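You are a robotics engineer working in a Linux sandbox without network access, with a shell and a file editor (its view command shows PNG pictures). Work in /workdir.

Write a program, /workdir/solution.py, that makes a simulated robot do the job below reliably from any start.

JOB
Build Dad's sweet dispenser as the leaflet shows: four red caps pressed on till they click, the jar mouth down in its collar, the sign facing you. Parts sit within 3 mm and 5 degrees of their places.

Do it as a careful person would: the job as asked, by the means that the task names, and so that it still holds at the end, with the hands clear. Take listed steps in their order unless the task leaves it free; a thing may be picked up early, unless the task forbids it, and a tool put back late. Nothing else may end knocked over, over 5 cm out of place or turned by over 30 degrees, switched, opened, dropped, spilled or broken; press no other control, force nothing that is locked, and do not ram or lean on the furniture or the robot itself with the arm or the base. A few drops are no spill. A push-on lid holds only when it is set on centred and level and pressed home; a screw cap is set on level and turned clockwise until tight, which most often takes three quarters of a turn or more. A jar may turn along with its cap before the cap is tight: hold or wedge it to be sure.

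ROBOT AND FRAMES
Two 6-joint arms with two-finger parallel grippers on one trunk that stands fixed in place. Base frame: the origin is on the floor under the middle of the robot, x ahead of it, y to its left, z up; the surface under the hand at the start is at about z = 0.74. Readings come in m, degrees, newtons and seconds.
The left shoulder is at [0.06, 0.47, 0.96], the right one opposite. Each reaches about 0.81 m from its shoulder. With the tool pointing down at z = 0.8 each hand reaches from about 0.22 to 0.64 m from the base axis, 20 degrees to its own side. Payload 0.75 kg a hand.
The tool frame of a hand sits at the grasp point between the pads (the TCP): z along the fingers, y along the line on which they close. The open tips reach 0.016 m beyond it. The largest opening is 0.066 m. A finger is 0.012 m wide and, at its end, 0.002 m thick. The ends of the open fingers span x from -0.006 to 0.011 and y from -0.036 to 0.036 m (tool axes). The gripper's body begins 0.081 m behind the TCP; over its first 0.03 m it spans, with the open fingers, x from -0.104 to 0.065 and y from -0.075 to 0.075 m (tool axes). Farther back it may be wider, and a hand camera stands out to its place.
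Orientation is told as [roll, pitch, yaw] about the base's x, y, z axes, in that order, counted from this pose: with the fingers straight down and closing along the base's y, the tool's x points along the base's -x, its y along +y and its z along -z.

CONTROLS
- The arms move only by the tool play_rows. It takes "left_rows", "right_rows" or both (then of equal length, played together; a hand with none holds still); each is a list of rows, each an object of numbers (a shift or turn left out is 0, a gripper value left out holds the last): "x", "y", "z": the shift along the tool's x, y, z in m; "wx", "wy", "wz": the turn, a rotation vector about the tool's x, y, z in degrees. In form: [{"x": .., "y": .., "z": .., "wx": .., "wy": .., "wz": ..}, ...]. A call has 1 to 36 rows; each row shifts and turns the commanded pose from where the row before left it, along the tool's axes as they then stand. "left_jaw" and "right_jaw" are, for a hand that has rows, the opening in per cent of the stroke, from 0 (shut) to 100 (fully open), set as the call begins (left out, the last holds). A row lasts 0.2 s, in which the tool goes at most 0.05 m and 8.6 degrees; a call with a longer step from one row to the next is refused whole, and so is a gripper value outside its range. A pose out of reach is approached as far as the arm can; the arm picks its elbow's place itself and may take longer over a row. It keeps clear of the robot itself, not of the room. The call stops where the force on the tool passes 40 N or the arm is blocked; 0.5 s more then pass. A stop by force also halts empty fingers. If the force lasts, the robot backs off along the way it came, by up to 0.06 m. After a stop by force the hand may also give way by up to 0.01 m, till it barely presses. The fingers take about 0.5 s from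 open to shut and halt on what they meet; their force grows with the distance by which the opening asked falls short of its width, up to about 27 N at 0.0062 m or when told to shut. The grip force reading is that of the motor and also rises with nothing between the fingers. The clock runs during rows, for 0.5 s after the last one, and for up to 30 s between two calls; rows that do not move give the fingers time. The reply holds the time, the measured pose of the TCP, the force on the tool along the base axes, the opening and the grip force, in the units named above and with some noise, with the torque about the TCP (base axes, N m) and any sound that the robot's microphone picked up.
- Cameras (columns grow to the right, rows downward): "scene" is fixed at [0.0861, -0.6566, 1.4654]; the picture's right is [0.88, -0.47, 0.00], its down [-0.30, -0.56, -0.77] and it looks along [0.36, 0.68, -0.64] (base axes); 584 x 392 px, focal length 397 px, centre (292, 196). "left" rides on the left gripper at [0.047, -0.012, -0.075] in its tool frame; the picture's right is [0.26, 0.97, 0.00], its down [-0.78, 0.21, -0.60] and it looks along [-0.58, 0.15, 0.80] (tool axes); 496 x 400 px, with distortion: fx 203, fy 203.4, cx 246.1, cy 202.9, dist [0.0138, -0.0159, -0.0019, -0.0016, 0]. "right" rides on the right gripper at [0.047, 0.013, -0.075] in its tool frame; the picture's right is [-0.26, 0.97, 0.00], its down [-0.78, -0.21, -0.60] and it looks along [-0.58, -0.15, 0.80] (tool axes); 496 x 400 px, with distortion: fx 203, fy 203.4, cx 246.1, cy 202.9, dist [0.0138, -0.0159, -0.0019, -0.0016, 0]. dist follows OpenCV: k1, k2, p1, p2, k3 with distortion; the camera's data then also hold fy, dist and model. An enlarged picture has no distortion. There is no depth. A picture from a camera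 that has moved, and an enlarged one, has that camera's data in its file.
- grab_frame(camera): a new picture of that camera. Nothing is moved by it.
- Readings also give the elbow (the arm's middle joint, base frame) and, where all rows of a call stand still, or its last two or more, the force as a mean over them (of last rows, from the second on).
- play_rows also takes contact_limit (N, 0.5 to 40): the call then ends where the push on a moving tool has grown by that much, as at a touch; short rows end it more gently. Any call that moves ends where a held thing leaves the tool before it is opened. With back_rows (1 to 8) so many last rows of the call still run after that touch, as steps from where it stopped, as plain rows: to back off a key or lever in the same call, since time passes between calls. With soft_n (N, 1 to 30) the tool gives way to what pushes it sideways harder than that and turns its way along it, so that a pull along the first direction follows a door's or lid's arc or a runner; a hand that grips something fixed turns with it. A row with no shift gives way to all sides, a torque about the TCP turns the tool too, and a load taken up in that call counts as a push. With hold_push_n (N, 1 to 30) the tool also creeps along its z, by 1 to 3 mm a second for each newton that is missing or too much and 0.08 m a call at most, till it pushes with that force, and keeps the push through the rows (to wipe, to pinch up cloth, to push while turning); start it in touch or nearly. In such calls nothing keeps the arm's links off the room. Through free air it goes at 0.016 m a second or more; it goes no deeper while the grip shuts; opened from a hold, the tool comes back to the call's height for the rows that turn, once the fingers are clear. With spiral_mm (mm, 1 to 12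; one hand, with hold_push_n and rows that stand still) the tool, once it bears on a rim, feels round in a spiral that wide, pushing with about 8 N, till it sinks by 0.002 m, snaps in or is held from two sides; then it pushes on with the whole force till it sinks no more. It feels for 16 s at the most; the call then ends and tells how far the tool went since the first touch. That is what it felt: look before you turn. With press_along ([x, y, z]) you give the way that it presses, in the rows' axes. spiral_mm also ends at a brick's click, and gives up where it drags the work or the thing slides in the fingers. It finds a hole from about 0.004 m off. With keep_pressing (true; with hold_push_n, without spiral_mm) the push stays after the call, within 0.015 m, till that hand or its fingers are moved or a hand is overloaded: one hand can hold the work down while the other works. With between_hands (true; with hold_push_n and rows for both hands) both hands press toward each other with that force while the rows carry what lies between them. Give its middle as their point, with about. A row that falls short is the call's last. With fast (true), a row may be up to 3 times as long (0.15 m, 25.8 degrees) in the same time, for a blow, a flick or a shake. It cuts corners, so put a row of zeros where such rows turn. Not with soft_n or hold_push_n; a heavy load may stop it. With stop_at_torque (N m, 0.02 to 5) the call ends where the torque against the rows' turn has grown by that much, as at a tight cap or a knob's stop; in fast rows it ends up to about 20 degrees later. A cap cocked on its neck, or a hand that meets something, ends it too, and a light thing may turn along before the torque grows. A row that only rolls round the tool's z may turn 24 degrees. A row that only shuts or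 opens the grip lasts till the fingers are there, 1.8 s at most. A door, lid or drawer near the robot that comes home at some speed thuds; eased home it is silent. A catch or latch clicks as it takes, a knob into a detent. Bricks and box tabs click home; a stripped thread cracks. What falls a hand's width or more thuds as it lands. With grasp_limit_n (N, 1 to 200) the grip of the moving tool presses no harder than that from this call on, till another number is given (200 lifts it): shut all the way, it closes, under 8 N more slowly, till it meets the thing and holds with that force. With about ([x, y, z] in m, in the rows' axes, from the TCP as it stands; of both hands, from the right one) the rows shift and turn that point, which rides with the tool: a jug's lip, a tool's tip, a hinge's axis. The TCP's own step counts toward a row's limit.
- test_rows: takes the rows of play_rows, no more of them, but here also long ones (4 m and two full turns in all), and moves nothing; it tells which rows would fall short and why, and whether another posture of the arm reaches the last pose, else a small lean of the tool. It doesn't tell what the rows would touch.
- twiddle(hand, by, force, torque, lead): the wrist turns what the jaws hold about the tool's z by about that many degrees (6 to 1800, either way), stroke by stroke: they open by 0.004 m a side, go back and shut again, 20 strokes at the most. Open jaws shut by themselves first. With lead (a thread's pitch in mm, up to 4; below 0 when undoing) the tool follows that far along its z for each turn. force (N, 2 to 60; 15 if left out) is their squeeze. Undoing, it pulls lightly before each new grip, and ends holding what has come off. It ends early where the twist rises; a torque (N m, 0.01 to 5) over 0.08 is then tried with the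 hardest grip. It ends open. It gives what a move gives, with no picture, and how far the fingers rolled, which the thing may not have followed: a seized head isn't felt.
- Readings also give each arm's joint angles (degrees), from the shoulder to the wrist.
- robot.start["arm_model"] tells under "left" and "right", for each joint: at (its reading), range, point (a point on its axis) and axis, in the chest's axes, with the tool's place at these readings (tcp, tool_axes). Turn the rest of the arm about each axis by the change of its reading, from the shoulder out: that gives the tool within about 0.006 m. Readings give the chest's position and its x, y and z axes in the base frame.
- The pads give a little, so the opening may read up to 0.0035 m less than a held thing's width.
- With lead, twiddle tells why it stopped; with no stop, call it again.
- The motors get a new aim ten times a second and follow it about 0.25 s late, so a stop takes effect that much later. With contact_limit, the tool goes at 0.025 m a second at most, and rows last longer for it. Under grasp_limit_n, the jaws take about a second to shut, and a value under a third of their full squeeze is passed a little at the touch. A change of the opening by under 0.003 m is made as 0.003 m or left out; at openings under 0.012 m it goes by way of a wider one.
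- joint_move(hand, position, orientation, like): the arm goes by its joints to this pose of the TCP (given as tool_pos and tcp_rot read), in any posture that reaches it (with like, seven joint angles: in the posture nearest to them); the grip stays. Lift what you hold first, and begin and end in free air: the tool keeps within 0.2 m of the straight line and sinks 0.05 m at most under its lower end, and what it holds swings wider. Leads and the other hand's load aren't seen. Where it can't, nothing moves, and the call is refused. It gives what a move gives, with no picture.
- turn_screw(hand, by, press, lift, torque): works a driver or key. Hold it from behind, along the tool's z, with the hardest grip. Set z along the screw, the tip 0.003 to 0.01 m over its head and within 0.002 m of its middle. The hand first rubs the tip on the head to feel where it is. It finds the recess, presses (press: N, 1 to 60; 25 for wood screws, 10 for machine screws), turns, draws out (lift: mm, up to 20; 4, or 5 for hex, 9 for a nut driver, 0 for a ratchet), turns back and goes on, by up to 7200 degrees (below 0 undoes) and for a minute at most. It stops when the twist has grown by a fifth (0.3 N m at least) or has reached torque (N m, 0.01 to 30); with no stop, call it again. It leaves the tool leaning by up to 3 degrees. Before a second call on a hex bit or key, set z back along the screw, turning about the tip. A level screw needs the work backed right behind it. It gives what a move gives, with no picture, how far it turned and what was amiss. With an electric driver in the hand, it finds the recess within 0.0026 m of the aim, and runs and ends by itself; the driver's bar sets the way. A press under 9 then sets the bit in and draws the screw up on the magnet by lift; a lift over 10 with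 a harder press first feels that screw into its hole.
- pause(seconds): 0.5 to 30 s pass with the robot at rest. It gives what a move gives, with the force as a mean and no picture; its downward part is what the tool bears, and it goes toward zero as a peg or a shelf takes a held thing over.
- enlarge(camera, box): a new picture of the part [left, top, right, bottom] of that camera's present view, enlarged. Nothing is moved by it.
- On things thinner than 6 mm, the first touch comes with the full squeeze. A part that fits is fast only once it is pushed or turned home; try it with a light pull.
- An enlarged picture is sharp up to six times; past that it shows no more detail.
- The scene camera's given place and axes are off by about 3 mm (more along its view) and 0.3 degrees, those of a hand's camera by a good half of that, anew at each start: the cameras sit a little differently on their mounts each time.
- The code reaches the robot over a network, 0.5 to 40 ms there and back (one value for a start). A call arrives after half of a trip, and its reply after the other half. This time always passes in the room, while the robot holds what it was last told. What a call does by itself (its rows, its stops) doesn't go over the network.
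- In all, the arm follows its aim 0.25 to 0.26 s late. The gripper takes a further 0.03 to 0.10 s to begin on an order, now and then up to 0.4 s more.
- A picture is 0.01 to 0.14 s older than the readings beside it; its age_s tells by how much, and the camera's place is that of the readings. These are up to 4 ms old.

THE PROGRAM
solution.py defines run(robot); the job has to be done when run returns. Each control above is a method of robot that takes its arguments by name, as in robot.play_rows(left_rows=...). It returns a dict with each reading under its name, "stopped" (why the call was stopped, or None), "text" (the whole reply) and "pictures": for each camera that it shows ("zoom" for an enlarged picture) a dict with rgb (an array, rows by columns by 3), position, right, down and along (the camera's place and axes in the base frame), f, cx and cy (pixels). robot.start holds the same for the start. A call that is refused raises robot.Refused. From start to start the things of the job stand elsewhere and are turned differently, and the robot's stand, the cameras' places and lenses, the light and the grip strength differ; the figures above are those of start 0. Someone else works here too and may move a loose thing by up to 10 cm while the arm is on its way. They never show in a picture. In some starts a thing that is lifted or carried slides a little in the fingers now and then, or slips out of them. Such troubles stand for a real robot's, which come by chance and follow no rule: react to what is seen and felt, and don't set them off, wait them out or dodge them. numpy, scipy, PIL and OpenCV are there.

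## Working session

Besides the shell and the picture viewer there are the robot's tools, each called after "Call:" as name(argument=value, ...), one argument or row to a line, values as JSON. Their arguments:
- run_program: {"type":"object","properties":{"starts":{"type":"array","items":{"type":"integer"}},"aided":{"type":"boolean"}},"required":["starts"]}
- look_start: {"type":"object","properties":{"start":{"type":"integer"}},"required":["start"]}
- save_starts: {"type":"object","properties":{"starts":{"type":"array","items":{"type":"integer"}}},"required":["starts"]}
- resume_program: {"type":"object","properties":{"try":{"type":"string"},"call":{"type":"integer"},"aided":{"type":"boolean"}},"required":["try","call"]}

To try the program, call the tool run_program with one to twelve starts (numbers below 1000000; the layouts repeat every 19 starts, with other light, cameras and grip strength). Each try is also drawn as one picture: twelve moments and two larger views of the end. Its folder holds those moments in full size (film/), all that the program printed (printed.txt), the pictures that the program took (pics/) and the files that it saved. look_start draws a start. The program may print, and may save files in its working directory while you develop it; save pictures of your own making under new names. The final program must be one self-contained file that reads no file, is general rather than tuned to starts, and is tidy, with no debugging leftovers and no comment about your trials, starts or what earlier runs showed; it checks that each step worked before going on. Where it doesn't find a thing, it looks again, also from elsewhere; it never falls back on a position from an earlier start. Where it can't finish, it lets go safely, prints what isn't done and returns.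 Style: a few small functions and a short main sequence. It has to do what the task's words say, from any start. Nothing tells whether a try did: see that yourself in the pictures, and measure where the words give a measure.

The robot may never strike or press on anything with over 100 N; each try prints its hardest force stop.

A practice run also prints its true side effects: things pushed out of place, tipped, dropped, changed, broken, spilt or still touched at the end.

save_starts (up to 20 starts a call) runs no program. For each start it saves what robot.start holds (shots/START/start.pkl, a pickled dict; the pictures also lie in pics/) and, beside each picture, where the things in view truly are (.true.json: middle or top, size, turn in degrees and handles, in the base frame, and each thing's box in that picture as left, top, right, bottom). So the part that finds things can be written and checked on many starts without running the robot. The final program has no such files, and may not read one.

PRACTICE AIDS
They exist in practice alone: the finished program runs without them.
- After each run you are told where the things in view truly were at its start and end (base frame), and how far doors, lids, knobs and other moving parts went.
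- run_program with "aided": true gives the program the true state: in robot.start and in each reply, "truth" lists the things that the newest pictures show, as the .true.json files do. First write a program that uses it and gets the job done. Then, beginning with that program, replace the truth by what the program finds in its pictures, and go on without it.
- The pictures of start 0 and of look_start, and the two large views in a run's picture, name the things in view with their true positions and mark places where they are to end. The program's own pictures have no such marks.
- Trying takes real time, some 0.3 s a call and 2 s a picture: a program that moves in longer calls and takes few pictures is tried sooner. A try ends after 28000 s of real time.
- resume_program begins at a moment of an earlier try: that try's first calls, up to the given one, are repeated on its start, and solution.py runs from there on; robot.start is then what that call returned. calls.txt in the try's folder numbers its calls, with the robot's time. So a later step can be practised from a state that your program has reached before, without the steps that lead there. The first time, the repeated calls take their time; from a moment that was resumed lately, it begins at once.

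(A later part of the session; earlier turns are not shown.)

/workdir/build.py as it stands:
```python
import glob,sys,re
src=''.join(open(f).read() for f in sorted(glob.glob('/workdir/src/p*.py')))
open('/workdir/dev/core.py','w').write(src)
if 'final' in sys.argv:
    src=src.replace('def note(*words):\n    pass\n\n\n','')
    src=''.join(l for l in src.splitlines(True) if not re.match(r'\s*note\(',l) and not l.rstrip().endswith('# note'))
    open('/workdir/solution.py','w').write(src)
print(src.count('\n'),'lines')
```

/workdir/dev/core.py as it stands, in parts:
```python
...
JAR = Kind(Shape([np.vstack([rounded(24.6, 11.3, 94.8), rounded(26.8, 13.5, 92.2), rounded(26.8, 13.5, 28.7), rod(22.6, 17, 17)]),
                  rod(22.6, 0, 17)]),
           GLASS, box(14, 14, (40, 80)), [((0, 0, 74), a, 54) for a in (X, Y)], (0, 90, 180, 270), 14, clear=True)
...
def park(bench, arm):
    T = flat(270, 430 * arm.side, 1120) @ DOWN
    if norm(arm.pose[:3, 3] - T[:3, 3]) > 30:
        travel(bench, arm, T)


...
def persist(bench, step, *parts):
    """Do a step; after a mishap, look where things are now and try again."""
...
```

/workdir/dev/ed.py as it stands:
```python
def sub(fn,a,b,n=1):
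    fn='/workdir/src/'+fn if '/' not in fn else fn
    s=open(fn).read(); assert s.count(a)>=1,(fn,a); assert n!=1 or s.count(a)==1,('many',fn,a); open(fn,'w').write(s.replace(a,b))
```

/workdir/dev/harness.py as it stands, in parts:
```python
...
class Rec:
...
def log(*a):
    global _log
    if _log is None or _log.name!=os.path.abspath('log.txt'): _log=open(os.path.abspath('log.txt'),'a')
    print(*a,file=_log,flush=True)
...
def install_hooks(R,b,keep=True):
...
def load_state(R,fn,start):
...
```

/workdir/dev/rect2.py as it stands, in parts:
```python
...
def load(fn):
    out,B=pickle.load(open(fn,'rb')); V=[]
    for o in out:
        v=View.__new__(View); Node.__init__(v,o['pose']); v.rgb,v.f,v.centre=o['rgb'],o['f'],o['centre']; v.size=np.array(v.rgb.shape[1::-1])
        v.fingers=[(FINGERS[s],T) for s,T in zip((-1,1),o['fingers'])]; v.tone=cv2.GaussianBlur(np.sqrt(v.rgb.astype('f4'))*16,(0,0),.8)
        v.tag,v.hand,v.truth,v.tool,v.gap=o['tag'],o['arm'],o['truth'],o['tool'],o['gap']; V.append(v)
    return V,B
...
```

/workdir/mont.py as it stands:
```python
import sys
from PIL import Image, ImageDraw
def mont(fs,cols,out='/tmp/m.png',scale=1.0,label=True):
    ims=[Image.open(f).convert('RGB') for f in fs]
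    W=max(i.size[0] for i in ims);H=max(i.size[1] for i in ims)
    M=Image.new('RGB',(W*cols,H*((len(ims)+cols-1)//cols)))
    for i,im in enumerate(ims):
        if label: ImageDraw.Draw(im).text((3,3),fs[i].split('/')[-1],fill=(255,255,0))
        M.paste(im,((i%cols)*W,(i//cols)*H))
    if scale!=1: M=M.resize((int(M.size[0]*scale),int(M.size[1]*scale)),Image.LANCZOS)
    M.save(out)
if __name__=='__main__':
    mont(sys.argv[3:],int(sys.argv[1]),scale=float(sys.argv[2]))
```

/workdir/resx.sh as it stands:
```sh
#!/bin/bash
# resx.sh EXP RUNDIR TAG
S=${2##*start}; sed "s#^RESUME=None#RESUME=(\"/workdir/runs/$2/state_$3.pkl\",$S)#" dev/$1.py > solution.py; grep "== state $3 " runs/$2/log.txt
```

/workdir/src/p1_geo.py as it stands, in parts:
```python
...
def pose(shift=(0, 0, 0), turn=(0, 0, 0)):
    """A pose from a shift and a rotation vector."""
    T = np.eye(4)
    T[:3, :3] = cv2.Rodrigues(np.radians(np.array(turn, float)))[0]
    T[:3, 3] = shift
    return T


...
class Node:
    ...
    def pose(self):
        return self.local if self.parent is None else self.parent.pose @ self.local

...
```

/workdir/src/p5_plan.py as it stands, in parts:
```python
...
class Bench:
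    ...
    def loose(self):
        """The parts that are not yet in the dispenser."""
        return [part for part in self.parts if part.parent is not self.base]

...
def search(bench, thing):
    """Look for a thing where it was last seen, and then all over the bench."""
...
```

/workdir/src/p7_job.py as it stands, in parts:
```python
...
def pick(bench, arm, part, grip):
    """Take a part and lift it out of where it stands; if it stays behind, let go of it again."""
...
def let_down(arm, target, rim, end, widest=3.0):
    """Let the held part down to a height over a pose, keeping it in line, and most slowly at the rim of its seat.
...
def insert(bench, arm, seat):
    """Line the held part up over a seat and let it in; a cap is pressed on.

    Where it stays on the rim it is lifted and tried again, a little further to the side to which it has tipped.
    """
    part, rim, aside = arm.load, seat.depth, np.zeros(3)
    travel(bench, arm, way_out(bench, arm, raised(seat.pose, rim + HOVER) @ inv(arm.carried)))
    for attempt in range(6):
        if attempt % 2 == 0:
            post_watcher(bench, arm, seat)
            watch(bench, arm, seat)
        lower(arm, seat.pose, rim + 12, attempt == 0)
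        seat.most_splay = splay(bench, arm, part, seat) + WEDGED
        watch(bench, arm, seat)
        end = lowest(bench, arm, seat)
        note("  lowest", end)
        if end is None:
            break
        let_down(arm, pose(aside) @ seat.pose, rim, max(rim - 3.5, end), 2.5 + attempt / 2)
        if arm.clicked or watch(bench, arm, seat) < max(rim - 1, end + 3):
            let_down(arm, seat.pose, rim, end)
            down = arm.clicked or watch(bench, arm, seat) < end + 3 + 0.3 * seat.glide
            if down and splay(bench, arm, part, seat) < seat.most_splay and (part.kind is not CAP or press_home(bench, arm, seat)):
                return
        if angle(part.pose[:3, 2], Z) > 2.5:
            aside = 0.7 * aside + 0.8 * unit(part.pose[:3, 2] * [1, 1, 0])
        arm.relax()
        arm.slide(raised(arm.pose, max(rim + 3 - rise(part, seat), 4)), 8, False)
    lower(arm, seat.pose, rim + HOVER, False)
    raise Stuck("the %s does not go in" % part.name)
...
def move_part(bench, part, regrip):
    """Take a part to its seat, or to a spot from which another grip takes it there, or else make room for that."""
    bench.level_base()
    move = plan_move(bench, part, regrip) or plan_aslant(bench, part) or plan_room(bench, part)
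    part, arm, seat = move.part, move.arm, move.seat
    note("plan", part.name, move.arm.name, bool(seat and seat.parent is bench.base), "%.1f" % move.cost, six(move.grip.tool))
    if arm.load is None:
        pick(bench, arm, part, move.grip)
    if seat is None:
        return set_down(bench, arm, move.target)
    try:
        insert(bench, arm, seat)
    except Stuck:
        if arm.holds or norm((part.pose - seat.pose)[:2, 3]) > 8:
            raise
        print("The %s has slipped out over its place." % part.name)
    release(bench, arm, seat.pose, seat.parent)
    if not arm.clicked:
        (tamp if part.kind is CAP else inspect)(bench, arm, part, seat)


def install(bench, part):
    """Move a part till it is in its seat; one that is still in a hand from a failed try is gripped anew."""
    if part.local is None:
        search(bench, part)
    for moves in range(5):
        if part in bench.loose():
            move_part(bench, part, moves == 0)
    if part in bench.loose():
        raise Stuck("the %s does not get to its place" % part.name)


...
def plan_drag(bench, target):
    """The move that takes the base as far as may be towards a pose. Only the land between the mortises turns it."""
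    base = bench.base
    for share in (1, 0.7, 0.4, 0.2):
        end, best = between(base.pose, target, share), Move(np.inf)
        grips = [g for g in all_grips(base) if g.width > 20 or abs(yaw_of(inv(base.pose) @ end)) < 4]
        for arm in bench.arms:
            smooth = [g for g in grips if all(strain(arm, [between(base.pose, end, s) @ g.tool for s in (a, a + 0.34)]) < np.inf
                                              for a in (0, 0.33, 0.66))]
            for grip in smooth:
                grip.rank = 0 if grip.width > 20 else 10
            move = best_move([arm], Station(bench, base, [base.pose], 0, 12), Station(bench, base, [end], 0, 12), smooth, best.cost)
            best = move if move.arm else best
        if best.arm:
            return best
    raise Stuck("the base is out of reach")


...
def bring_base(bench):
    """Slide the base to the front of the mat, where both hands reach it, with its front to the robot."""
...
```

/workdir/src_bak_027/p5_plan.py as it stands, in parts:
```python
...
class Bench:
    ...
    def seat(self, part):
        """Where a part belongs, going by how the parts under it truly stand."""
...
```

```bash
cd /workdir/dev && python3 - <<'E'
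from ed import sub
sub('p7_job.py','''    Where it stays on the rim it is lifted and tried again, a little further to the side to which it has tipped.
''','''    Where it stays on the rim it is lifted and tried again, a little further to the side to which it has tipped.
    The sinking arm drifts ahead, so the jar, which has much play, is aimed a millimetre short within its collar.
''')
sub('p7_job.py','''            let_down(arm, seat.pose, rim, end)
''','''            let_down(arm, pose(-X * (part.kind is JAR)) @ seat.pose, rim, end)
''')
sub('p7_job.py','''    """Move a part till it is in its seat; one that is still in a hand from a failed try is gripped anew."""
    if part.local is None:
        search(bench, part)
''','''    """Move a part till it is in its seat; one that is still in a hand from a failed try is gripped anew.

    A base that has been moved while it is still bare is brought back first.
    """
    if part.local is None:
        search(bench, part)
    if bench.loose() == bench.parts:
        bring_base(bench)
''')
sub('p7_job.py','''        for arm in bench.arms:
            smooth =''','''        for arm in (a for a in bench.arms if a.load is None):
            smooth =''')
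E
cd .. && python3 build.py && grep -n "def loose" -A4 src/p5_plan.py && grep -n "self.parts" src/p5_plan.py | head -3; grep -n "^X\b\|X, Y, Z =" src/p1_geo.py
cat > dev/expbase.py <<'E'
import sys; sys.path.insert(0,'/workdir/dev')
from harness import *
RESUME=None
def run(robot):
    R=Rec(robot)
    try:
        b=load_state(R,*RESUME); install_hooks(R,b)
        for p in b.parts[:2]: persist(b,install,p)
    except Exception: log(traceback.format_exc()); print(traceback.format_exc()[-120:])
    CUR['flush']()
E
./resx.sh expbase 059_start169 base; python3 dev/drysol.py | tail -3 | cut -c1-150; grep -c Traceback /tmp/dry/log.txt; sed -n 43,56p runs/059_start169/log.txt | cut -c1-200
```

```text
1965 lines
26:    def loose(self):
27-        """The parts that are not yet in the dispenser."""
28-        return [part for part in self.parts if part.parent is not self.base]
29-
30-    def standing(self, but=()):
13:        self.base, self.parts = Thing("base", BASE), leaflet_parts()
20:        return [t for t in [self.base] + self.trays + self.parts if t.local is not None]
28:        return [part for part in self.parts if part.parent is not self.base]
88:X, Y, Z = np.eye(3)
== state base call 83 time 106.1 185.0 cpu 36
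#202   align [9.] [0. 0. 0. 0. 0. 0.]
#202   align [9.] [0. 0. 0. 0. 0. 0.]
#202 inspect right side board [9.] [0. 0. 0. 0. 0. 0.]
0
== state base call 83 time 106.1 185.0 cpu 36
#83 plan chute left True 7.0 [   0.   -27.9   22.  -110.4  110.4   29.6]
#86   look chute 9.9 [-0.5 -0.4  0.4 -0.1  0.1 -0.3]
#90 grasp chute [ 0.4 -0.7 -0.2  0.   0.  -0.4]
#91  gap 47.3 48 [ 0.6 -0.8  0.5]
#93  lifted chute [9.9] 1.0
#97   align [2.4 2.3] [0. 0. 0. 0. 0. 0.]
#97   align [2.8 3. ] [0. 0. 0. 0. 0. 0.]
#97 STUCK the base is not where it was
#111   find base 0.30 [366.3 -50.4 770.1   0.1   0.  -92.9] [0.  2.8 3.  2.7]
#111   find base 0.97 [436.3 -90.6 768.1   0.   -0.1 -81.5] [0.  9.7 9.7 9.7 9.7]
#111 plan chute left False 8.9 [  -0.3  -28.    22.4 -110.4  110.3   29.7]
#111 STUCK no clear way for the left arm
#117 plan chute left False 8.9 [  -0.3  -28.    22.4 -110.4  110.3   29.7]
```

Call:
resume_program(
  try="059_start169",
  call=83,
)

```text
start 169: the program ran to its end; ended at 591 s after 217 calls; force stops 0; side effects: none; picture: runs/060_start169/film.png
truly, at the start (base frame, m): oak dispenser base middle [0.557, -0.095, 0.759], turned -92.0 degrees; sweet chute middle [0.545, 0.125, 0.765], turned -90.0 degrees; grooved side board middle [0.545, 0.24, 0.816], turned -90.0 degrees; grooved side board middle [0.545, 0.31, 0.816], turned -90.0 degrees; dosing drum middle [0.399, 0.157, 0.773], turned -90.0 degrees; dispenser panel middle [0.576, -0.371, 0.78], turned -91.0 degrees; acrylic pane middle [0.575, -0.463, 0.78], turned -91.0 degrees; collared top plate middle [0.398, -0.288, 0.759], turned -91.0 degrees; upturned glass jar middle [0.385, -0.442, 0.793], turned -91.0 degrees; sweet dish middle [0.42, 0.29, 0.755], turned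 16.0 degrees; chalkboard sign middle [0.578, -0.279, 0.773], turned -91.0 degrees; dowel cap middle [0.508, -0.261, 0.754], turned -91.0 degrees; dowel cap middle [0.481, -0.453, 0.754], turned -58.0 degrees; dowel cap middle [0.507, -0.321, 0.754], turned -91.0 degrees; dowel cap middle [0.437, -0.45, 0.754], turned 71.0 degrees; woodwork tray middle [0.475, 0.21, 0.759], turned -90.0 degrees
truly, at the end (base frame, m): oak dispenser base middle [0.359, -0.052, 0.759], turned -90.0 degrees; sweet chute middle [0.383, -0.052, 0.789], turned -90.0 degrees; grooved side board middle [0.545, 0.24, 0.816], turned -90.0 degrees; grooved side board middle [0.384, -0.086, 0.824], turned 90.0 degrees; dosing drum middle [0.399, 0.158, 0.773], turned -90.0 degrees; dispenser panel middle [0.576, -0.371, 0.78], turned -91.0 degrees; acrylic pane middle [0.575, -0.463, 0.78], turned -91.0 degrees; collared top plate middle [0.398, -0.288, 0.759], turned -91.0 degrees; upturned glass jar middle [0.385, -0.442, 0.793], turned -91.0 degrees; sweet dish middle [0.42, 0.29, 0.755], turned 16.0 degrees; chalkboard sign middle [0.578, -0.279, 0.773], turned -91.0 degrees; dowel cap middle [0.508, -0.261, 0.754], turned -91.0 degrees; dowel cap middle [0.481, -0.453, 0.754], turned -58.0 degrees; dowel cap middle [0.507, -0.321, 0.754], turned -91.0 degrees; dowel cap middle [0.437, -0.45, 0.754], turned 71.0 degrees; woodwork tray middle [0.475, 0.21, 0.759], turned -90.0 degrees
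Mishap: the base is not where it was
Mishap: no clear way for the left arm
```

```bash
cd /workdir && grep -nE "STUCK|plan |drag|find|grasp|inspect" runs/060_start169/log.txt | cut -c1-150; grep -n "^def travel" -A42 src/p5_plan.py | cut -d- -f2-;  grep -n "^def way_out" -A16 src/p5_plan.py | cut -d- -f2-; grep -n "^def go_to" -A10 src/p5_plan.py | cut -d- -f2-
```

```text
1:#83 plan chute left True 7.0 [   0.   -27.9   22.  -110.4  110.4   29.6]
3:#91 grasp chute [-0.3 -1.4  0.6  0.2 -0.2  0.1]
8:#98 STUCK the base is not where it was
9:#112   find base 0.30 [366.2 -50.5 770.1   0.1  -0.  -93.1] [0.  2.7 3.  2.7]
10:#112   find base 0.97 [436.8 -90.3 768.1   0.   -0.1 -81.5] [0.  9.7 9.7 9.7 9.7]
11:#112 plan drag right 0.0 49 [  0.   12.    7.  127.3 127.3   0. ] [366.2 -54.6 770.    0.   -0.  -90.7]
13:#119 grasp base [-0.1 -0.6  0.4  0.2  0.1 -0.1]
15:#121  drag 1 [429.4 -88.2 768.9   0.    0.  -84.3] [-17.4   8.8   0. ] -2.3 [ 7.3 -5.7 -0.1] 49.1
17:#123  drag True [410.1 -77.  770.2   1.   -0.2 -86.1] [-28.3  16.1   0. ] -1.8 [ 8.8 -7.5  0.4] 49.4
18:#124  drag 1 [389.5 -65.2 770.2   0.    0.  -87.7] [-26.4  13.6  -0. ] -2.3 [ 9.2 -6.6  0.4] 49.4
20:#126  drag True [378.5 -60.5 771.5   0.1   0.1 -90.5] [-23.2  10.6  -0. ] -3.0 [ 15.1 -10.4   0.6] 49.4
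21:#127  drag 1 [367.4 -54.3 771.5  -0.   -0.  -90.5] [-12.2   5.9  -0. ] -0.2 [13.7 -8.9  0.6] 49.4
23:#132 plan chute left False 5.8 [  -0.2  -27.5   22.1 -110.5  110.4   29.7]
24:#132 STUCK no clear way for the left arm
25:#138 plan chute left False 5.8 [  -0.2  -27.5   22.1 -110.5  110.4   29.7]
50:#168 plan chute right True 0.7 [   0.   -29.9   21.3 -122.  -122.   -10.7]
52:#175 grasp chute [-0.6  0.6  0.5 -0.1 -0.2  0.3]
95:#213 inspect chute [9.9] [ 0.4 -0.8  0.3 -0.1 -0.2  0.3]
96:#213 plan right side board left False 4.5 [   0.     3.    83.   127.3 -127.3    0. ]
98:#221 grasp right side board [ 1.1 -0.9  1.6 -0.1  0.3  0.2]
126:#254 plan right side board right True 0.6 [  0.   -1.   83.4 122.  122.  -10.7]
128:#261 grasp right side board [-0.2 -0.   0.3  0.1 -0.  -0.1]
172:#300 inspect right side board [9.6] [ 0.6  0.1  0.1  0.4 -1.1  0.4]
120:def travel(bench, arm, T):
    """Go to a roomy tool pose by the lowest way that keeps clear of everything, if need be drawn back at both ends."""
    ends, standing = [way_out(bench, arm, arm.pose), T], obstacles(bench, arm)
    start, end = [arm.solve(E) for E in ends]
    margin = max(min(clearance(swept(arm, q), standing, ROOMY) for q in (start, end)) - 2, 2)
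    for needed, back, height in itertools.product((margin, margin / 2), (0, 60, 120), (0, 30, 60, 100, 150, 200, 260)):
        outer = [backed(E, back) for E in ends]
        level = min(E[2, 3] for E in outer) + height
        vias = outer[:bool(back)] + [raised(E, level - E[2, 3]) for E in outer if level > E[2, 3]] + outer[1:1 + bool(back)]
        path = [start] + [np.clip(arm.solve(via), JOINT_LOW, JOINT_HIGH) for via in vias] + [end]
        if path_is_clear(arm, path, standing, needed):
            return arm.follow(path, 25 if arm.load else 40)
    raise Stuck("no clear way for the %s arm" % arm.name)


def go_to(bench, arm, T):
    """Go to a tool pose, the last stretch in a straight line if it is a tight place."""
    outside = way_out(bench, arm, T)
    travel(bench, arm, outside)
    if outside is not T:
        arm.slide(T)


def park(bench, arm):
    T = flat(270, 430 * arm.side, 1120) @ DOWN
    if norm(arm.pose[:3, 3] - T[:3, 3]) > 30:
        travel(bench, arm, T)


def lookout(arm, point, distance, lean, sideways, roll):
    """The tool pose whose camera sees a point past the fingers, leaning towards the shoulder and sideways."""
    away = point - arm.shoulder[:3, 3]
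    T = flat(*point, np.degrees(np.arctan2(away[1], away[0]))) @ pose(turn=(sideways, -lean, 0)) @ DOWN
    return T @ pose((0, 0, -distance), Z * roll) @ pose(turn=Y * 16) @ pose(-arm.eye[:3, 3])


def go_and_see(bench, arm, point, distance, lean=15, sideways=0, roll=0):
    """Go to the lookout with the least added lean that the arm reaches; False if there is none."""
    for more in range(0, 45, 5):
        T = lookout(arm, np.asarray(point, float), distance, lean + more, sideways, roll)
        if arm.room(T) > 6 and clearance(arm.body(arm.solve(T), arm.gap), bench.standing()) > 25:
            travel(bench, arm, T)
            return True
100:def way_out(bench, arm, T):
    """The pose, on a straight line from a tight place, at which the arm and its load have room."""
    standing = obstacles(bench, arm)
    sides = [pose(turn=Z * yaw)[:3, :3] @ unit(Z + 0.5 * X) for yaw in range(0, 360, 45)]
    best = (clearance(swept(arm, arm.solve(T)), standing, ROOMY), T)
    ways, least = [Z, -T[:3, 2]] + sides, 0.8 * best[0] - 0.3
    if best[0] < 0.5:
        ways, least = ways[:1 if arm.load else 2], -np.inf
    ways = [(0.0, way) for way in ways]
    for distance in range(8, 150, 8):
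        if best[0] >= ROOMY:
            break
        poses = [(total, way, pose(distance * way) @ T) for total, way in ways]
        tried = [(clearance(swept(arm, arm.solve(P)), standing, ROOMY), total, way, P) for total, way, P in poses if arm.room(P) > 1]
        tried = sorted((t for t in tried if t[0] > least), key=lambda t: -t[0] - t[1])[:3]
        ways = [(total + room, way) for room, total, way, _ in tried]
        best = max([best] + [(room, P) for room, _, _, P in tried], key=lambda b: b[0])
135:def go_to(bench, arm, T):
    """Go to a tool pose, the last stretch in a straight line if it is a tight place."""
    outside = way_out(bench, arm, T)
    travel(bench, arm, outside)
    if outside is not T:
        arm.slide(T)


def park(bench, arm):
    T = flat(270, 430 * arm.side, 1120) @ DOWN
    if norm(arm.pose[:3, 3] - T[:3, 3]) > 30:
```

```bash
cd /workdir && cd dev && python3 - <<'E'
from ed import sub
sub('p7_job.py','''        pick(bench, arm, part, move.grip)
    if seat is None:''','''        pick(bench, arm, part, move.grip)
    park(bench, arm.other)
    if seat is None:''')
E
cd .. && python3 build.py; awk '/plan sign/{f=1} f' runs/059_start162/log.txt | grep -vE "align|review" | cut -c1-170 | head -90
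```

```text
1966 lines
#907 plan sign right True 3.7 [   8.1    0.    41.    -0.  -150.    -0. ]
#910   look sign 9.7 [ 0.2 -1.8 -0.2 -0.5 -0.  -0.1]
#914 grasp sign [-0.4 -0.2 -0.4 -0.  -0.4 -0.2]
#915  gap 2.7 4 [ 0.7  0.1 -0.3]
#917  lifted sign [9.4] 1.0
#921   in hand [9.] [-0.1 -0.7  0.3  0.   0.2 -0.1]
#921  watch 2 9.5 [-0.  -0.7  0.5  0.1  1.  -0.2] at [ 6.6 -2.8 36.5  0.5  0.4  1.1] rise 36.7
#922   lower 22.0 [-2.2  2.3 23.5  0.3  0.4 -0.3]
#924   in hand [9.6] [-0.4  0.1 -0.7  0.  -0.5 -0. ]
#924  watch 2 9.0 [-0.1  0.  -0.5  0.  -1.  -0. ] at [-1.5  2.2 23.8  0.4 -0.4 -0.4] rise 24.0
#924   lowest 1.0
#924   creep 23.8 [-1.5  2.2 23.8  0.4 -0.4 -0.4]
#925   creep 19.2 [-0.6  1.7 19.2  0.2 -0.9 -0.4]
#926   creep 14.2 [ 0.2  0.1 14.2 -0.  -1.2 -0.1]
#927   creep 12.9 [-0.1 -0.2 12.9 -0.1 -1.2 -0.1]
#928   creep 12.1 [-0.3  0.2 12.1 -0.1 -1.2 -0.1]
#929   creep 11.2 [-0.4 -0.2 11.2 -0.1 -1.2 -0.1]
#930   creep 10.4 [-0.9 -0.1 11.1 -0.1 -1.1  0. ]
#931   creep 9.5 [ 0.2 -0.1  9.5  0.  -1.4  0.1]
#932   creep 8.7 [ 0.1 -0.2  9.3 -0.1 -1.4  0. ]
#933   creep 7.9 [ 0.4 -0.2  8.1 -0.2 -1.5 -0. ]
#934   creep 7.1 [-0.1 -0.2  7.4 -0.2 -1.5 -0. ]
#935   creep 6.3 [ 0.3 -0.2  6.6 -0.2 -1.5 -0. ]
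#936   creep 5.5 [ 0.1 -0.3  6.1 -0.2 -1.5  0.1]
#938   in hand [8.9] [ 0.3  0.1 -0.9  0.1 -0.8  0. ]
#938  watch 2 8.6 [ 0.4  0.1 -0.9  0.1 -0.3  0.1] at [ 0.7 -0.4  6.9 -0.2 -1.6  0.2] rise 7.6
#938   creep 6.9 [ 0.7 -0.4  6.9 -0.2 -1.6  0.2]
#939   creep 3.6 [ 0.6  0.1  3.6 -0.3 -1.9  0. ]
#940   creep 2.3 [ 0.4  0.6  3.  -0.3 -1.6  0.2]
#941   creep 1.5 [ 0.3  0.8  2.7 -0.2 -1.6  0.1]
#942   creep 0.7 [ 0.3  0.4  1.8 -0.8 -1.4 -0.4]
#943   creep -0.1 [ 0.3  0.5  1.7 -0.7 -1.5 -0.2]
#944   creep -0.9 [ 0.3  0.6  1.7 -0.6 -1.5 -0.2]
#945   creep -1.7 [ 0.   0.7  1.6 -0.6 -1.2  0.1]
#946   creep -2.5 [ 0.   0.7  1.6 -0.7 -1.1  0.2]
#948   in hand [8.8] [-0.1  0.1  0.1  0.  -1.1 -0. ]
#948  watch 2 9.2 [-0.3  0.   1.1  0.  -0.4 -0.1] at [ 0.7  0.6  0.5 -0.7 -1.3  0.4] rise 1.1
#954 inspect sign [6.5 6.4 6.4 6.7 6.4 5.5] [ 0.  -0.6  9.8  0.2 -0.9  0.4]
#954 STUCK the sign does not sit right
#962 plan sign right True 0.6 [  15.9    0.    43.3   -0.  -170.    -0. ]
#964   look sign 8.7 [ 1.   0.2 -0.1  0.8  0.  -0.1]
#968 grasp sign [-0.5  0.9 -0.3  0.  -0.   0. ]
#969  gap 2.7 4 [ 0.2  0.1 -0. ]
#971  lifted sign [9.5] 1.0
#975   in hand [7.9 4.2 3.8 7.4 9.1 8.9 9.  5.3 6.5 6.9 6.9] [-0.8 -0.6  9.4 -0.1  0.2 -0.1]
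#975  watch 2 9.8 [-0.7 -0.6  9.1 -0.2  0.5 -0.1] at [ 2.1 -1.  23.1 -0.1 -0.2  0. ] rise 23.2
#976   lower 22.0 [ 1.4 -0.4 20.4 -0.1 -0.4 -0.1]
#978   in hand [9.5] [-0.   0.1 -0.3  0.  -0.  -0. ]
#978  watch 2 9.6 [-0.1  0.1 -0.5  0.1 -0.1 -0. ] at [ 1.6 -0.5 20.6 -0.2 -0.3 -0.1] rise 20.8
#978   lowest 1.0
#978   creep 20.6 [ 1.6 -0.5 20.6 -0.2 -0.3 -0.1]
#979   creep 16.1 [-0.4  1.1 16.1  0.1 -0.1 -0.2]
#980   creep 14.5 [-1.4  1.7 14.5  0.2  0.1 -0.2]
#981   creep 11.6 [ 0.3 -1.2 11.6 -0.5 -0.4  0.4]
#982   creep 10.7 [ 0.4 -1.6 10.7 -0.6 -0.5  0.3]
#983   creep 9.9 [ 1.2 -0.4 10.  -0.4 -0.7  0. ]
#984   creep 8.9 [-0.2  0.7  8.9 -0.3 -0.4 -0.2]
#985   creep 8.1 [-0.4  0.8  8.9 -0.3 -0.4 -0.2]
#986   creep 7.3 [-0.2  0.5  7.4 -0.4 -0.5  0.1]
#987   creep 6.5 [ 0.2  0.3  7.  -0.4 -0.5  0.1]
#988   creep 5.7 [-0.   0.4  6.6 -0.3 -0.5  0.1]
#989   creep 4.9 [-0.6 -0.   6.5 -0.5 -0.4  0.1]
#991   in hand [9.4] [-0.1 -0.2  0.2  0.1 -1.5  0. ]
#991  watch 2 9.3 [-0.1 -0.1 -0.1  0.2 -1.4  0. ] at [ 0.7 -0.2  6.1 -0.4 -1.5  0.3] rise 6.8
#991   creep 6.1 [ 0.7 -0.2  6.1 -0.4 -1.5  0.3]
#992   creep 1.6 [ 1.5 -0.7  1.6 -0.6 -2.  -0.1]
#993   creep 0.8 [ 0.6  0.4  1.2 -0.4 -1.8 -0.1]
#994   creep 0.0 [ 0.6  0.5  0.8 -0.4 -1.8 -0.1]
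#996   in hand [9.4] [-0.2 -0.   0.5 -0.   0.3 -0. ]
#996  watch 2 9.5 [-0.   0.1  0.1 -0.   0.5 -0. ] at [ 0.4  0.4  0.9 -0.4 -1.1 -0. ] rise 1.4
#1002 inspect sign [9.5] [ 0.  -0.2 -0.3 -0.2 -0.3 -0.1]
== state sign call 1002 time 1881.3 1913.0 cpu 140
DONE
```

```bash
cd /workdir && sed -n 567,671p runs/059_start169/log.txt | grep -vE "align" | cut -c1-170
```

```text
#649 plan cap 2 right True 7.3 [   4.7   -1.3   20.8  -22.2 -168.6   -1.9]
#652   look cap 2 9.3 [ 0.3  0.6 -0.1 -0.1 -0.1  0.9]
#657 grasp cap 2 [-0.   1.8  0.2  0.  -0.1 -0.1]
#658  gap 15.1 16 [ 0.4 -0.1  0.3]
#660  lifted cap 2 [9.1] 1.0
#664   in hand [9.7] [ 0.1  0.3 -1.1 -0.3 -0.5  0.1]
#664  watch 2 9.7 [ 0.6  0.4 -2.  -0.2 -1.3  0.1] at [ 0.4 -2.2 43.1  0.1 -3.   0.5] rise 43.5
#665   lower 20.6 [ 5.3 -1.3 16.7 -0.3  0.  -0.6]
#667   in hand [9.6] [-0.6 -0.1  1.2 -0.4  0.4 -0.1]
#667  watch 2 9.6 [-0.6 -0.2  1.  -0.6  0.5 -0.1] at [ 5.6 -1.8 16.2  0.4 -0.  -0.9] rise 16.2
#667   lowest 1.0
#667   creep 16.1 [ 5.6 -1.8 16.2  0.4 -0.  -0.9]
#668   creep 14.5 [ 3.2 -0.4 14.5  0.5  0.9 -0.7]
#669   creep 14.8 [ 1.3  1.3 14.8  1.1  1.8 -0.5]
#670   creep 10.5 [-0.1 -0.2 10.5  0.4  2.2  0.1]
#671   creep 10.3 [-0.1 -0.1 10.3  0.4  2.2  0.2]
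#672   creep 10.3 [-0.4  0.2 10.3  0.5  2.3  0.1]
#673   creep 9.5 [-0.4  0.2 10.1  0.5  2.3  0.1]
#674   creep 8.7 [-0.8  1.   9.9  0.6  2.5  0.1]
#675   creep 7.9 [-1.   0.7  9.4  0.4  2.3  0.3]
#676   creep 7.1 [-2.3 -0.1  8.6  0.   2.1 -0.1]
#677   creep 6.3 [-2.3 -0.3  8.2 -0.   1.8  0.1]
#678   creep 3.0 [-2.5  0.2  3.  -0.2  1.4  0.1]
#680   in hand [5.9 8.1 6.7 5.4 4.7 4.6 8.5 5.6 4.1 4.9 5.8] [  0.6   0.1  -0.   -0.1 -27.   -0.1]
#680  watch 2 9.2 [  0.6   0.   -0.1   0.  -27.6  -0.1] at [  0.3  -0.2   4.1  -7.7 -25.6   0.4] rise 7.7
#683   lower 20.6 [ 1.9  0.8 18.2 -0.2  0.  -0.9]
#685   in hand [9.7] [ 0.1  0.1 -0.  -0.7 -0.5 -0. ]
#685  watch 2 9.5 [ 0.1 -0.1  0.2 -1.  -1.4 -0.1] at [ 2.9 -0.4 18.8  0.7 -1.3 -1.1] rise 19.0
#685   lowest None
#686   lower 28.6 [ 1.6 -1.  23.7 -0.7 -0.1 -1.1]
#686 STUCK the cap 2 does not go in
#693 plan cap 2 right False 14.5 [   9.5   -2.5   15.9  -18.5 -139.3   -4.4]
#696   in hand [8.9] [-0.6 -0.2  4.5  0.2  1.4  0. ]
#697   lower 12.0 [-0.8  0.5 13.2 -0.   0.2 -0.3]
#697   creep 13.2 [-0.8  0.5 13.2 -0.   0.2 -0.3]
#698   creep 7.8 [ 0.4 -0.2  7.8 -0.1 -0.1 -0.2]
#699   creep 4.5 [ 0.5  0.   4.5 -0.1 -0.2 -0.3]
#700   creep 3.6 [-0.8  0.   3.6  0.3  0.   0.3]
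#701   creep 2.0 [-0.5 -0.2  2.   0.2 -0.   0.3]
#702   creep 1.2 [ 0.7  0.4  1.3  0.2 -0.3 -0. ]
#703   creep 0.0 [ 0.1 -0.6  0.  -0.1 -0.2 -0.1]
#704   creep -0.8 [-0.6  1.3  0.6  0.3  0.1 -0.1]
#705   creep -1.6 [-0.2  1.2  0.2  0.4 -0.  -0.2]
#706   creep -2.4 [-0.9 -0.1 -0.1  0.1  0.1  0.1]
#707   creep -3.2 [-0.9 -0.  -0.2  0.1 -0.   0.1]
#708   creep -4.0 [-0.9 -0.  -0.2  0.1 -0.   0.2]
#709   creep -4.8 [-0.9 -0.  -0.2  0.1 -0.2  0.2]
#713 plan cap 2 right True 8.3 [  0.9   0.2  21.9 173.3  22.8 -30.5]
#715   look cap 2 9.7 [ 0.3 -1.5  0.3 -0.  -0.  -1. ]
#719 grasp cap 2 [ 0.6  0.4 -0.  -0.3 -0.   0.2]
#720  gap 14.9 16 [-0.9  0.2 -0. ]
#722  lifted cap 2 [9.5] 1.0
#726   in hand [9.3] [-0.3  0.8 -0.4  0.5 -1.5 -0.2]
#726  watch 2 9.7 [-0.5  0.7 -0.   0.2 -0.4 -0.1] at [-1.3 -1.6 33.9  0.3  0.1 -0.1] rise 33.9
#727   lower 20.6 [ 1.7  0.  21.3 -0.   0.1 -0. ]
#729   in hand [9.4] [ 0.2  0.2 -0.4  0.2 -0.3 -0.1]
#729  watch 2 9.5 [ 0.   0.1 -0.1  0.2  0.2 -0.1] at [ 1.4 -0.6 21.   0.1 -0.2 -0.1] rise 21.0
#729   lowest 1.0
#729   creep 21.0 [ 1.4 -0.6 21.   0.1 -0.2 -0.1]
#730   creep 14.5 [ 2.  -0.9 14.5 -0.6 -0.2  0.1]
#731   creep 11.7 [ 1.6  0.7 11.7 -0.5 -0.2 -0.1]
#732   creep 11.8 [-0.1  0.6 11.8 -0.5  0.2 -0.1]
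#733   creep 11.7 [-0.1  0.7 11.7 -0.5  0.2 -0.1]
#734   creep 11.4 [-0.4  1.7 11.5 -0.3  0.3 -0.2]
#735   creep 8.5 [-0.1 -1.5  8.5 -1.2  0.3  0.4]
#736   creep 7.7 [-0.6  0.1  8.3 -0.9  0.3  0.3]
#737   creep 6.9 [-0.7  0.5  8.1 -0.9  0.3  0.1]
#738   creep 5.4 [-0.  -0.4  5.4 -1.2  0.2 -0.1]
#739   creep 4.6 [ 0.  -0.4  5.4 -1.2  0.2 -0.1]
#740   creep 3.8 [ 0.1 -0.2  5.1 -1.2  0.2 -0.2]
#742   in hand [9.3] [ 0.   0.1 -0.1  0.1 -0.3 -0. ]
#742  watch 2 9.4 [-0.5 -0.   0.8  0.2  0.1 -0. ] at [-0.6 -0.1  3.5 -1.3  0.1 -0.2] rise 3.6
#742   creep 3.5 [-0.6 -0.1  3.5 -1.3  0.1 -0.2]
#743   creep 2.2 [-0.5  0.4  3.  -1.2  0.1 -0.2]
#744   creep 1.3 [ 0.6  0.1  1.3 -1.2 -0.1  0.2]
#745   creep 0.4 [ 0.4  0.1  0.4 -1.4 -0.1  0.3]
#747   in hand [8.9] [-0.1 -0.4  0.1 -0.1  2.5  0. ]
#747  watch 2 8.7 [-0.5 -0.3  0.7 -0.   2.7  0.1] at [-0.2 -0.3 -0.  -0.5 -3.   0. ] rise 0.4
#748   press 4 [ 0.4  0.1 -0.5] [-8.8, -8.3, 4.6]
#749   press 7 [ 0.6 -0.1 -0.6] [2.7, 3.0, 10.5]
#753   in hand [8.1] [ 0.1  0.6 -0.1  0.7 -1.5 -0.3]
#753  watch 2 8.2 [ 0.4  0.2 -0.4  1.3 -2.3 -0.5] at [-0.2 -0.7  1.2  0.3 -0.8  0.7] rise 1.3
#754   press 4 [ 0.2 -0.1 -1.3] [-3.0, -3.0, 5.3]
#755   press 7 [ 0.1 -0.  -1.6] [-7.0, -5.9, 6.5]
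#756 TEXT heard: snap
#756   press 10 [-0.1  0.2 -2.5] [1.2, 1.9, 12.7]
== state cap_2 call 761 time 1462.7 1474.9 cpu 112
```

```bash
cd /workdir && python3 - <<'E'
import pickle,glob,os
for n in (948,953,954,964):
    o=pickle.load(open(f'runs/059_start162/v/{n}.pkl','rb')); print(n,[(t['centre'],t['yaw'],t['tilt']) for t in o['truth'] if 'sign' in t['name']])
for s in range(162,170):
    fs=sorted(glob.glob(f'runs/059_start{s}/v/*.pkl'),key=lambda f:int(os.path.basename(f)[:-4]))[-4:]
    T={}
    for f in fs:
        for t in pickle.load(open(f,'rb'))['truth']: T[(t['name'],tuple(t['centre']))]=t['tilt']
    print(s,len(T),'tilted:',[(k[0],v) for k,v in T.items() if v], 'panel',[k[1] for k in T if 'panel' in k[0]])
E
python3 mont.py 1 1 runs/059_start162/v/953.jpg runs/059_start162/v/954.jpg
```

```text
948 [([0.347, -0.067, 0.783], -92.0, 1)]
953 [([0.345, -0.067, 0.783], -92.0, 2)]
954 [([0.345, -0.067, 0.783], -92.0, 2)]
964 [([0.345, -0.067, 0.783], -92.0, 2)]
162 17 tilted: [('dosing drum', 9)] panel [(0.47, -0.006, 0.84)]
163 17 tilted: [('dosing drum', 9), ('chalkboard sign', 1)] panel [(0.421, -0.003, 0.84)]
164 17 tilted: [('dosing drum', 9)] panel [(0.42, 0.015, 0.84)]
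165 16 tilted: [('dosing drum', 9), ('chalkboard sign', 2)] panel [(0.428, 0.013, 0.84)]
166 17 tilted: [('dosing drum', 9), ('chalkboard sign', 3)] panel [(0.421, -0.005, 0.84)]
167 17 tilted: [('dosing drum', 9)] panel [(0.426, 0.011, 0.84)]
168 17 tilted: [('dosing drum', 9)] panel [(0.427, 0.017, 0.84)]
169 17 tilted: [('dosing drum', 9), ('chalkboard sign', 5)] panel [(0.485, -0.079, 0.84)]
```

View /tmp/m.png

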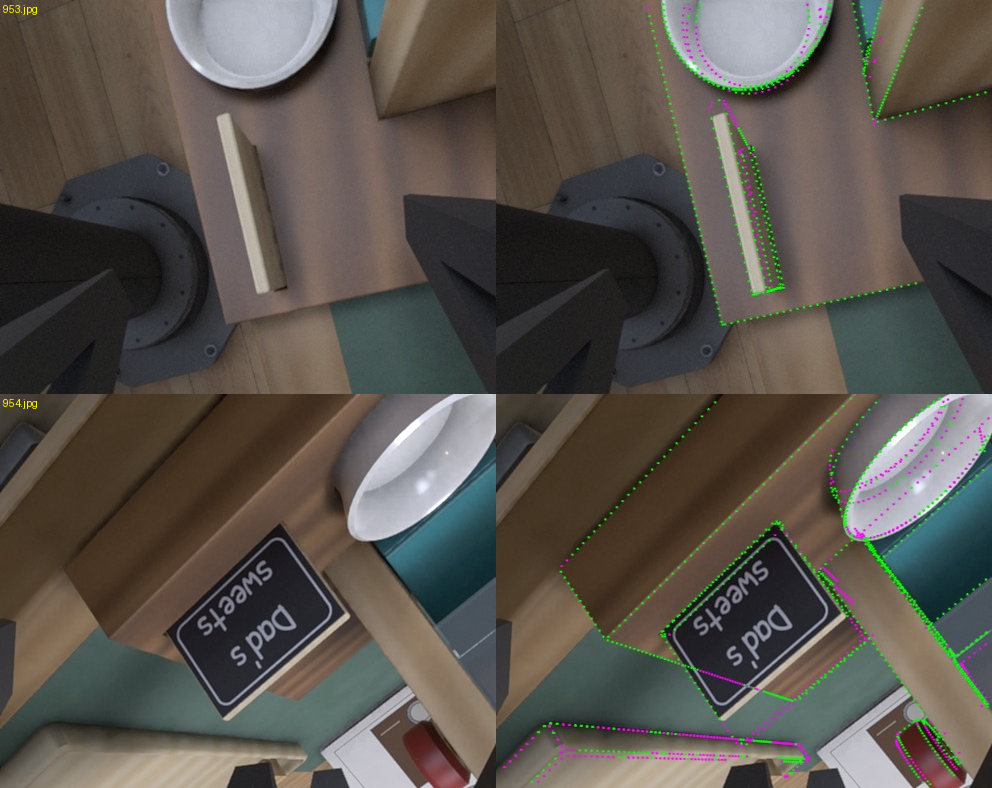

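```bash
cd /workdir; python3 - <<'E'
import pickle,glob,os
for s in range(162,170):
    fs=sorted(glob.glob(f'runs/059_start{s}/v/*.pkl'),key=lambda f:int(os.path.basename(f)[:-4]))
    H={'drum':[],'sign':[]}
    for f in fs:
        for t in pickle.load(open(f,'rb'))['truth']:
            for k in H:
                if k in t['name']:
                    v=(t['tilt'],)+(tuple(round(1000*x) for x in t['centre']) if k=='sign' else ())
                    if not H[k] or H[k][-1][1]!=v: H[k].append((os.path.basename(f)[:-4],v))
    print(s,'drum',' '.join('%s:%d'%(a,b[0]) for a,b in H['drum'])); print('   sign',' '.join('%s:%s'%(a,','.join(map(str,b))) for a,b in H['sign']))
E
grep -h "inspect sign" runs/059_*/log.txt; grep -h "inspect sign" runs/04[34]_*/log.txt | cut -c1-100; for s in 165 166 169; do awk '/plan sign/{f=1} f' runs/059_start$s/log.txt | grep -E "plan|creep|watch" | (head -1; tail -6) | cut -c1-150; done
```

```text
162 drum 004:9
   sign 004:0,630,-228,773 408:0,629,-228,773 466:0,628,-228,773 514:0,629,-228,773 917:0,629,-227,809 920:1,342,-74,819 923:1,348,-66,806 937:1,346,-67,788 947:1,347,-67,783 953:2,345,-67,783 971:1,346,-66,821 974:0,345,-70,806 977:0,345,-69,803 990:0,346,-67,789 995:1,347,-67,784 1001:0,346,-67,783
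163 drum 004:9
   sign 004:0,530,-228,773 351:0,530,-227,773 717:0,531,-227,773 909:0,531,-228,805 912:1,299,-76,819 915:0,306,-68,808 929:2,301,-70,788 935:2,302,-70,783 941:1,301,-70,783
164 drum 004:9 234:10 237:9 246:8 266:9 863:8 871:9 926:8 934:9
   sign 004:0,523,-183,773 1004:0,523,-185,804 1007:2,303,-50,826 1010:1,300,-53,807 1023:0,299,-52,788 1030:1,300,-51,783 1036:0,300,-51,783
165 drum 004:9 272:10 275:9 306:10 312:9 897:8 910:9
   sign 004:0,580,-178,773 960:0,581,-178,806 963:1,304,-59,820 966:1,307,-55,803 983:8,308,-52,790 988:1,308,-54,803 1002:0,308,-55,790 1009:1,308,-54,784 1015:2,307,-54,783
166 drum 004:9 286:7 307:9 474:8 492:9 774:7 780:9
   sign 004:0,480,-228,773 324:0,481,-227,773 630:0,481,-228,773 968:0,480,-227,806 971:1,304,-72,824 974:0,302,-70,805 984:1,300,-70,788 991:1,301,-70,784 997:3,299,-70,783
167 drum 004:9 332:8 335:10 338:9 349:8 374:9 408:8 413:9 982:8 990:9
   sign 004:0,583,-190,773 386:0,584,-190,773 1065:1,584,-190,807 1068:1,302,-50,824 1071:0,303,-52,805 1084:1,303,-50,788 1092:0,303,-50,784 1098:0,303,-50,783
168 drum 004:9 240:8 255:9
   sign 004:0,530,-178,773 273:0,531,-178,773 328:0,530,-178,773 998:0,531,-178,803 1001:1,308,-53,823 1004:0,307,-46,806 1016:1,306,-48,788 1022:1,306,-48,784 1028:0,306,-48,783
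169 drum 004:9
   sign 004:0,578,-279,773 509:0,577,-279,773 1105:0,575,-278,803 1108:5,379,-167,822 1111:1,376,-162,806 1124:0,376,-163,789 1131:0,376,-163,784 1137:5,375,-163,783
#954 inspect sign [6.5 6.4 6.4 6.7 6.4 5.5] [ 0.  -0.6  9.8  0.2 -0.9  0.4]
#1002 inspect sign [9.5] [ 0.  -0.2 -0.3 -0.2 -0.3 -0.1]
#942 inspect sign [9.5] [-0.2 -0.3 -0.1  0.7 -0.3 -0.3]
#1037 inspect sign [9.1] [-0.4 -0.9  0.1 -0.4 -0.5 -0.5]
#1016 inspect sign [9.1] [ 0.2 -0.2 -0.3  0.9 -0.3 -0.2]
#998 inspect sign [8.4] [ 0.5 -0.6 -0.2 -1.6  0.5 -0.5]
#1099 inspect sign [9.] [ 0.6 -0.9 -0.1 -1.3 -0.3 -0.4]
#1029 inspect sign [9.] [-0.3  0.3  0.5  2.3 -0.6 -0.8]
#1138 inspect sign [7.5 5.3 5.4 5.1 6.5 5.6] [ 0.7 -0.3  0.2 -0.6  0.9 -0.2]
#984 inspect sign [7.3 6.  5.2 7.1 6.9 5.9] [ 0.2  0.  -1.7 -1.   0.7  0.2]
#743 inspect sign [8.5] [ 0.6  0.8 -0.4 -1.2 -0.2  0. ]
#808 inspect sign [9.] [-0.3 -0.5 -0.1  0.2  0.   0.3]
#830 inspect sign [9.5] [ 0.8  0.2 -1.5 -0.1  0.2 -0.4]
#768 inspect sign [9.6] [-0.  -0.3 -1.7 -0.7  0.1  0.2]
#888 inspect sign [8.9] [ 0.5  0.8 -0.5 -0.1 -0.1 -0.1]
#747 inspect sign [8.7] [-0.1 -1.5  0.3 -1.7 -0.1 -0.5]
#777 inspect sign [8.7] [ 0.2 -0.1  0.1  0.7 -0.3 -0.7]
#881 inspect sign [9.4] [ 0.9  0.4 -0.2  0.3 -0.3 -0.4]
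#777 inspect sign [9.3] [-0.3 -0.4 -0.2 -0.2 -0.1 -0.1]
#849 inspect sign [8.6] [ 0.6 -0.4  0.1  0.4 -0.3 -0.2]
#757 inspect sign [9.5] [ 0.7  0.5 -0.4 -0.4  0.   0.3]
#779 inspect sign [9.4] [ 0.9  0.3 -0.1 -0.3 -0.4 -0.1]
#789 inspect sign [9.5] [ 0.2  0.4 -0.6  0.  -0.5  0.3]
#736 inspect sign [7.6 6.2 5.5 5.4 5.9 4.7] [-0.1 -0.1 -0.2  1.6 -0.2 -0.2]
#948 inspect sign [6.2 5.  4.9 6.1 5.6 5.2] [ 0.  -0.6 -0.3 -1.4  0.8  0.1]
#968 inspect sign [7.6 6.  5.1 6.2 5.4 5.2] [ 0.2 -0.6 -0.2  1.1  0.1  0.3]
#949 plan sign right True 1.8 [   6.6    0.    42.3   -0.  -160.    -0. ]
#958 plan sign right True 0.6 [  15.9    0.    43.3   -0.  -170.    -0. ]
#1094 plan sign right True 0.6 [  15.9    0.    43.3   -0.  -170.    -0. ]
```

```bash
cd /workdir && awk '/plan sign/{f=1} f' runs/059_start169/log.txt | grep -E "creep|watch|lowest" | tail -8 | cut -c1-150; grep -E "^#11(2[89]|3[0-7]) " runs/059_start169/moves.txt | cut -c1-260; echo; grep -E "^#9(89|9[0-7]) " runs/059_start166/moves.txt | cut -c1-260; python3 mont.py 2 0.9 runs/059_start169/v/113[0178].jpg
```

```text
#1125  watch 2 9.4 [ 0.  -0.1  0.5  0.   0.3 -0.2] at [ 0.3 -0.7  5.9 -0.5  0.3 -0.2] rise 6.0
#1125   creep 5.9 [ 0.3 -0.7  5.9 -0.5  0.3 -0.2]
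#1126   creep 3.3 [-0.4  0.4  3.3 -0.4  0.4  0. ]
#1127   creep 1.8 [-0.6 -0.2  1.8 -0.6  0.3  0.1]
#1128   creep 1.0 [-0.6 -0.2  1.7 -0.6  0.3  0.1]
#1129   creep 0.2 [-0.5 -0.5  1.  -0.7  0.3  0.1]
#1130   creep -0.6 [-0.6 -0.5  0.5 -0.6  0.2  0.2]
#1132  watch 2 9.3 [-0.1  0.3 -0.6 -0.2 -0.4 -0.2] at [ 0.7 -0.3  1.  -0.1 -0.2  0.3] rise 1.1
#1128 r rows 4 want [ 0.3 -0.5 -0.1] miss [-0.3  0.5  0. ] dq [ 0.   0.   0.   0.2  0.  -0. ] lag [-0.2  0.3  0.5 -0.3 -0.4 -0. ] h -+++-- droop [-0.1 -0.2  0.3  0.1 -0.3  0. ] slack [0.3 0.6 0.4] gap 3.0 F [-2.6 -1.3  3.3] 
#1129 r rows 4 want [ 0.7 -0.6 -0.2] miss [-0.9  0.5 -0.5] dq [-0.   0.1 -0.   0.4  0.1 -0.1] lag [-0.1  0.3  0.5 -0.5 -0.5  0.2] h -+++-- droop [-0.1 -0.2  0.3  0.1 -0.3  0. ] slack [0.3 0.6 0.4] gap 3.0 F [-2.6 -0.3  4.2] 
#1130 r rows 4 want [ 1.2 -1.  -0.3] miss [-1.2  1.1 -0.2] dq [0.1 0.1 0.  0.4 0.1 0.1] lag [-0.2  0.3  0.5 -0.5 -0.6  0.2] h -+++-- droop [-0.1 -0.2  0.3  0.1 -0.3  0. ] slack [0.3 0.6 0.4] gap 3.0 F [-3.2 -1.3  4.4] 
#1133 r rows 3 want [ 1.5 -0.1 -0.5] miss [-0.5  0.8 -0.2] dq [ 0.   0.   0.1  0.5 -0.1  0.3] lag [-0.1 -0.4  0.4  0.1 -0.1 -0.3] h -+++-- droop [-0.1 -0.2  0.3  0.1 -0.3  0. ] slack [0.3 0.6 0.4] gap 3.0 F [ 4.2  3.1 -1.1] 
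#1134 r rows 3 want [0. 0. 0.] miss [-0.8  0.8  0.2] dq [ 0.  -0.   0.1  0.5 -0.  -0.5] lag [-0.2 -0.4  0.4 -0.4 -0.1  0.2] h 000000 droop [-0.1 -0.2  0.3  0.1 -0.3  0. ] slack [0.3 0.6 0.4] gap 27.0 F [ 3.4  3.2 -2. ] {'right_jaw': 40.90909090909091}
#1135 r rows 8 want [ 1.8 -9.7 36.6] miss [-0.4 -1.3 -1.5] dq [-0.2  0.1  0.2  0.3 -0.   0.1] lag [-0.2 -0.9 -0.2 -0.2 -0.3  0.2] h ----++ droop [-0.1 -0.2  0.3  0.1 -0.3  0. ] slack [0.3 0.6 0.4] gap 27.0 F [-0.4  0.2 -5.6] 
#1136 r rows 3 want [0. 0. 0.] miss [1.5 1.  1.3] dq [ 0.1 -0.1 -0.2 -0.1 -0.2  0.1] lag [-0.3 -0.8 -0.1 -0.1 -0.2  0.1] h ----++ droop [ 0.1 -0.3  0.1 -0.2 -0.3 -0.1] slack [0.3 0.6 0.4] gap 65.9 F [ 3.1  2.6 -4. ] {'right_jaw': 100.0}

#989 r rows 4 want [1.5 1.4 0.3] miss [-1.5 -1.4 -1.4] dq [ 0.   0.2 -0.1 -0.   0.6  0.1] lag [-0.   0.3  0.1  0.4 -1.1 -0.2] h -+++-- droop [ 0.  -0.2  0.2  0.3 -0.3 -0.1] slack [0.2 0.6 0.2] gap 2.9 F [-3.2 -6.4  5.2] 
#990 r rows 4 want [1.7 2.1 0.4] miss [-1.5 -2.1 -0.5] dq [-0.  -0.   0.1  0.   0.7 -0.1] lag [-0.   0.4  0.1  0.4 -1.2 -0.2] h -+++-- droop [ 0.  -0.2  0.2  0.3 -0.3 -0.1] slack [0.2 0.6 0.2] gap 2.9 F [-2.6 -5.4  7.2] 
#993 r rows 3 want [1.1 2.2 0.2] miss [-2.  -2.4 -0.6] dq [ 0.   0.1 -0.1 -0.2  0.9  0.1] lag [-0.1 -0.2  0.2  0.4 -0.4 -0.3] h -+++-- droop [ 0.  -0.2  0.2  0.3 -0.3 -0.1] slack [0.2 0.6 0.2] gap 2.9 F [-2.  -3.3  0.4] 
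#994 r rows 3 want [0. 0. 0.] miss [0.1 0.1 0.1] dq [-0.  -0.   0.   0.1 -0.1 -0.1] lag [-0.  -0.2  0.2  0.3 -0.3 -0.2] h 000000 droop [ 0.  -0.2  0.2  0.3 -0.3 -0.1] slack [0.2 0.6 0.2] gap 26.9 F [-1.4 -2.6 -1. ] {'right_jaw': 40.90909090909091}
#995 r rows 8 want [ 0.4 -7.1 40. ] miss [-1.5  0.2 -1.6] dq [ 0.1  0.1  0.3  0.2 -0.3 -0.3] lag [-0.3 -0.9 -0.3  0.1  0.   0.2] h ----++ droop [ 0.  -0.2  0.2  0.3 -0.3 -0.1] slack [0.2 0.6 0.2] gap 26.9 F [ 0.4  2.1 -5.2] 
#996 r rows 3 want [0. 0. 0.] miss [0.6 0.7 0.2] dq [ 0.  -0.   0.  -0.  -0.3  0. ] lag [-0.3 -0.9 -0.3  0.2  0.3  0.2] h ----++ droop [-0.1 -0.2 -0.1  0.1  0.   0.1] slack [0.2 0.6 0.2] gap 65.9 F [1.1 2.7 0.3] {'right_jaw': 100.0}
```

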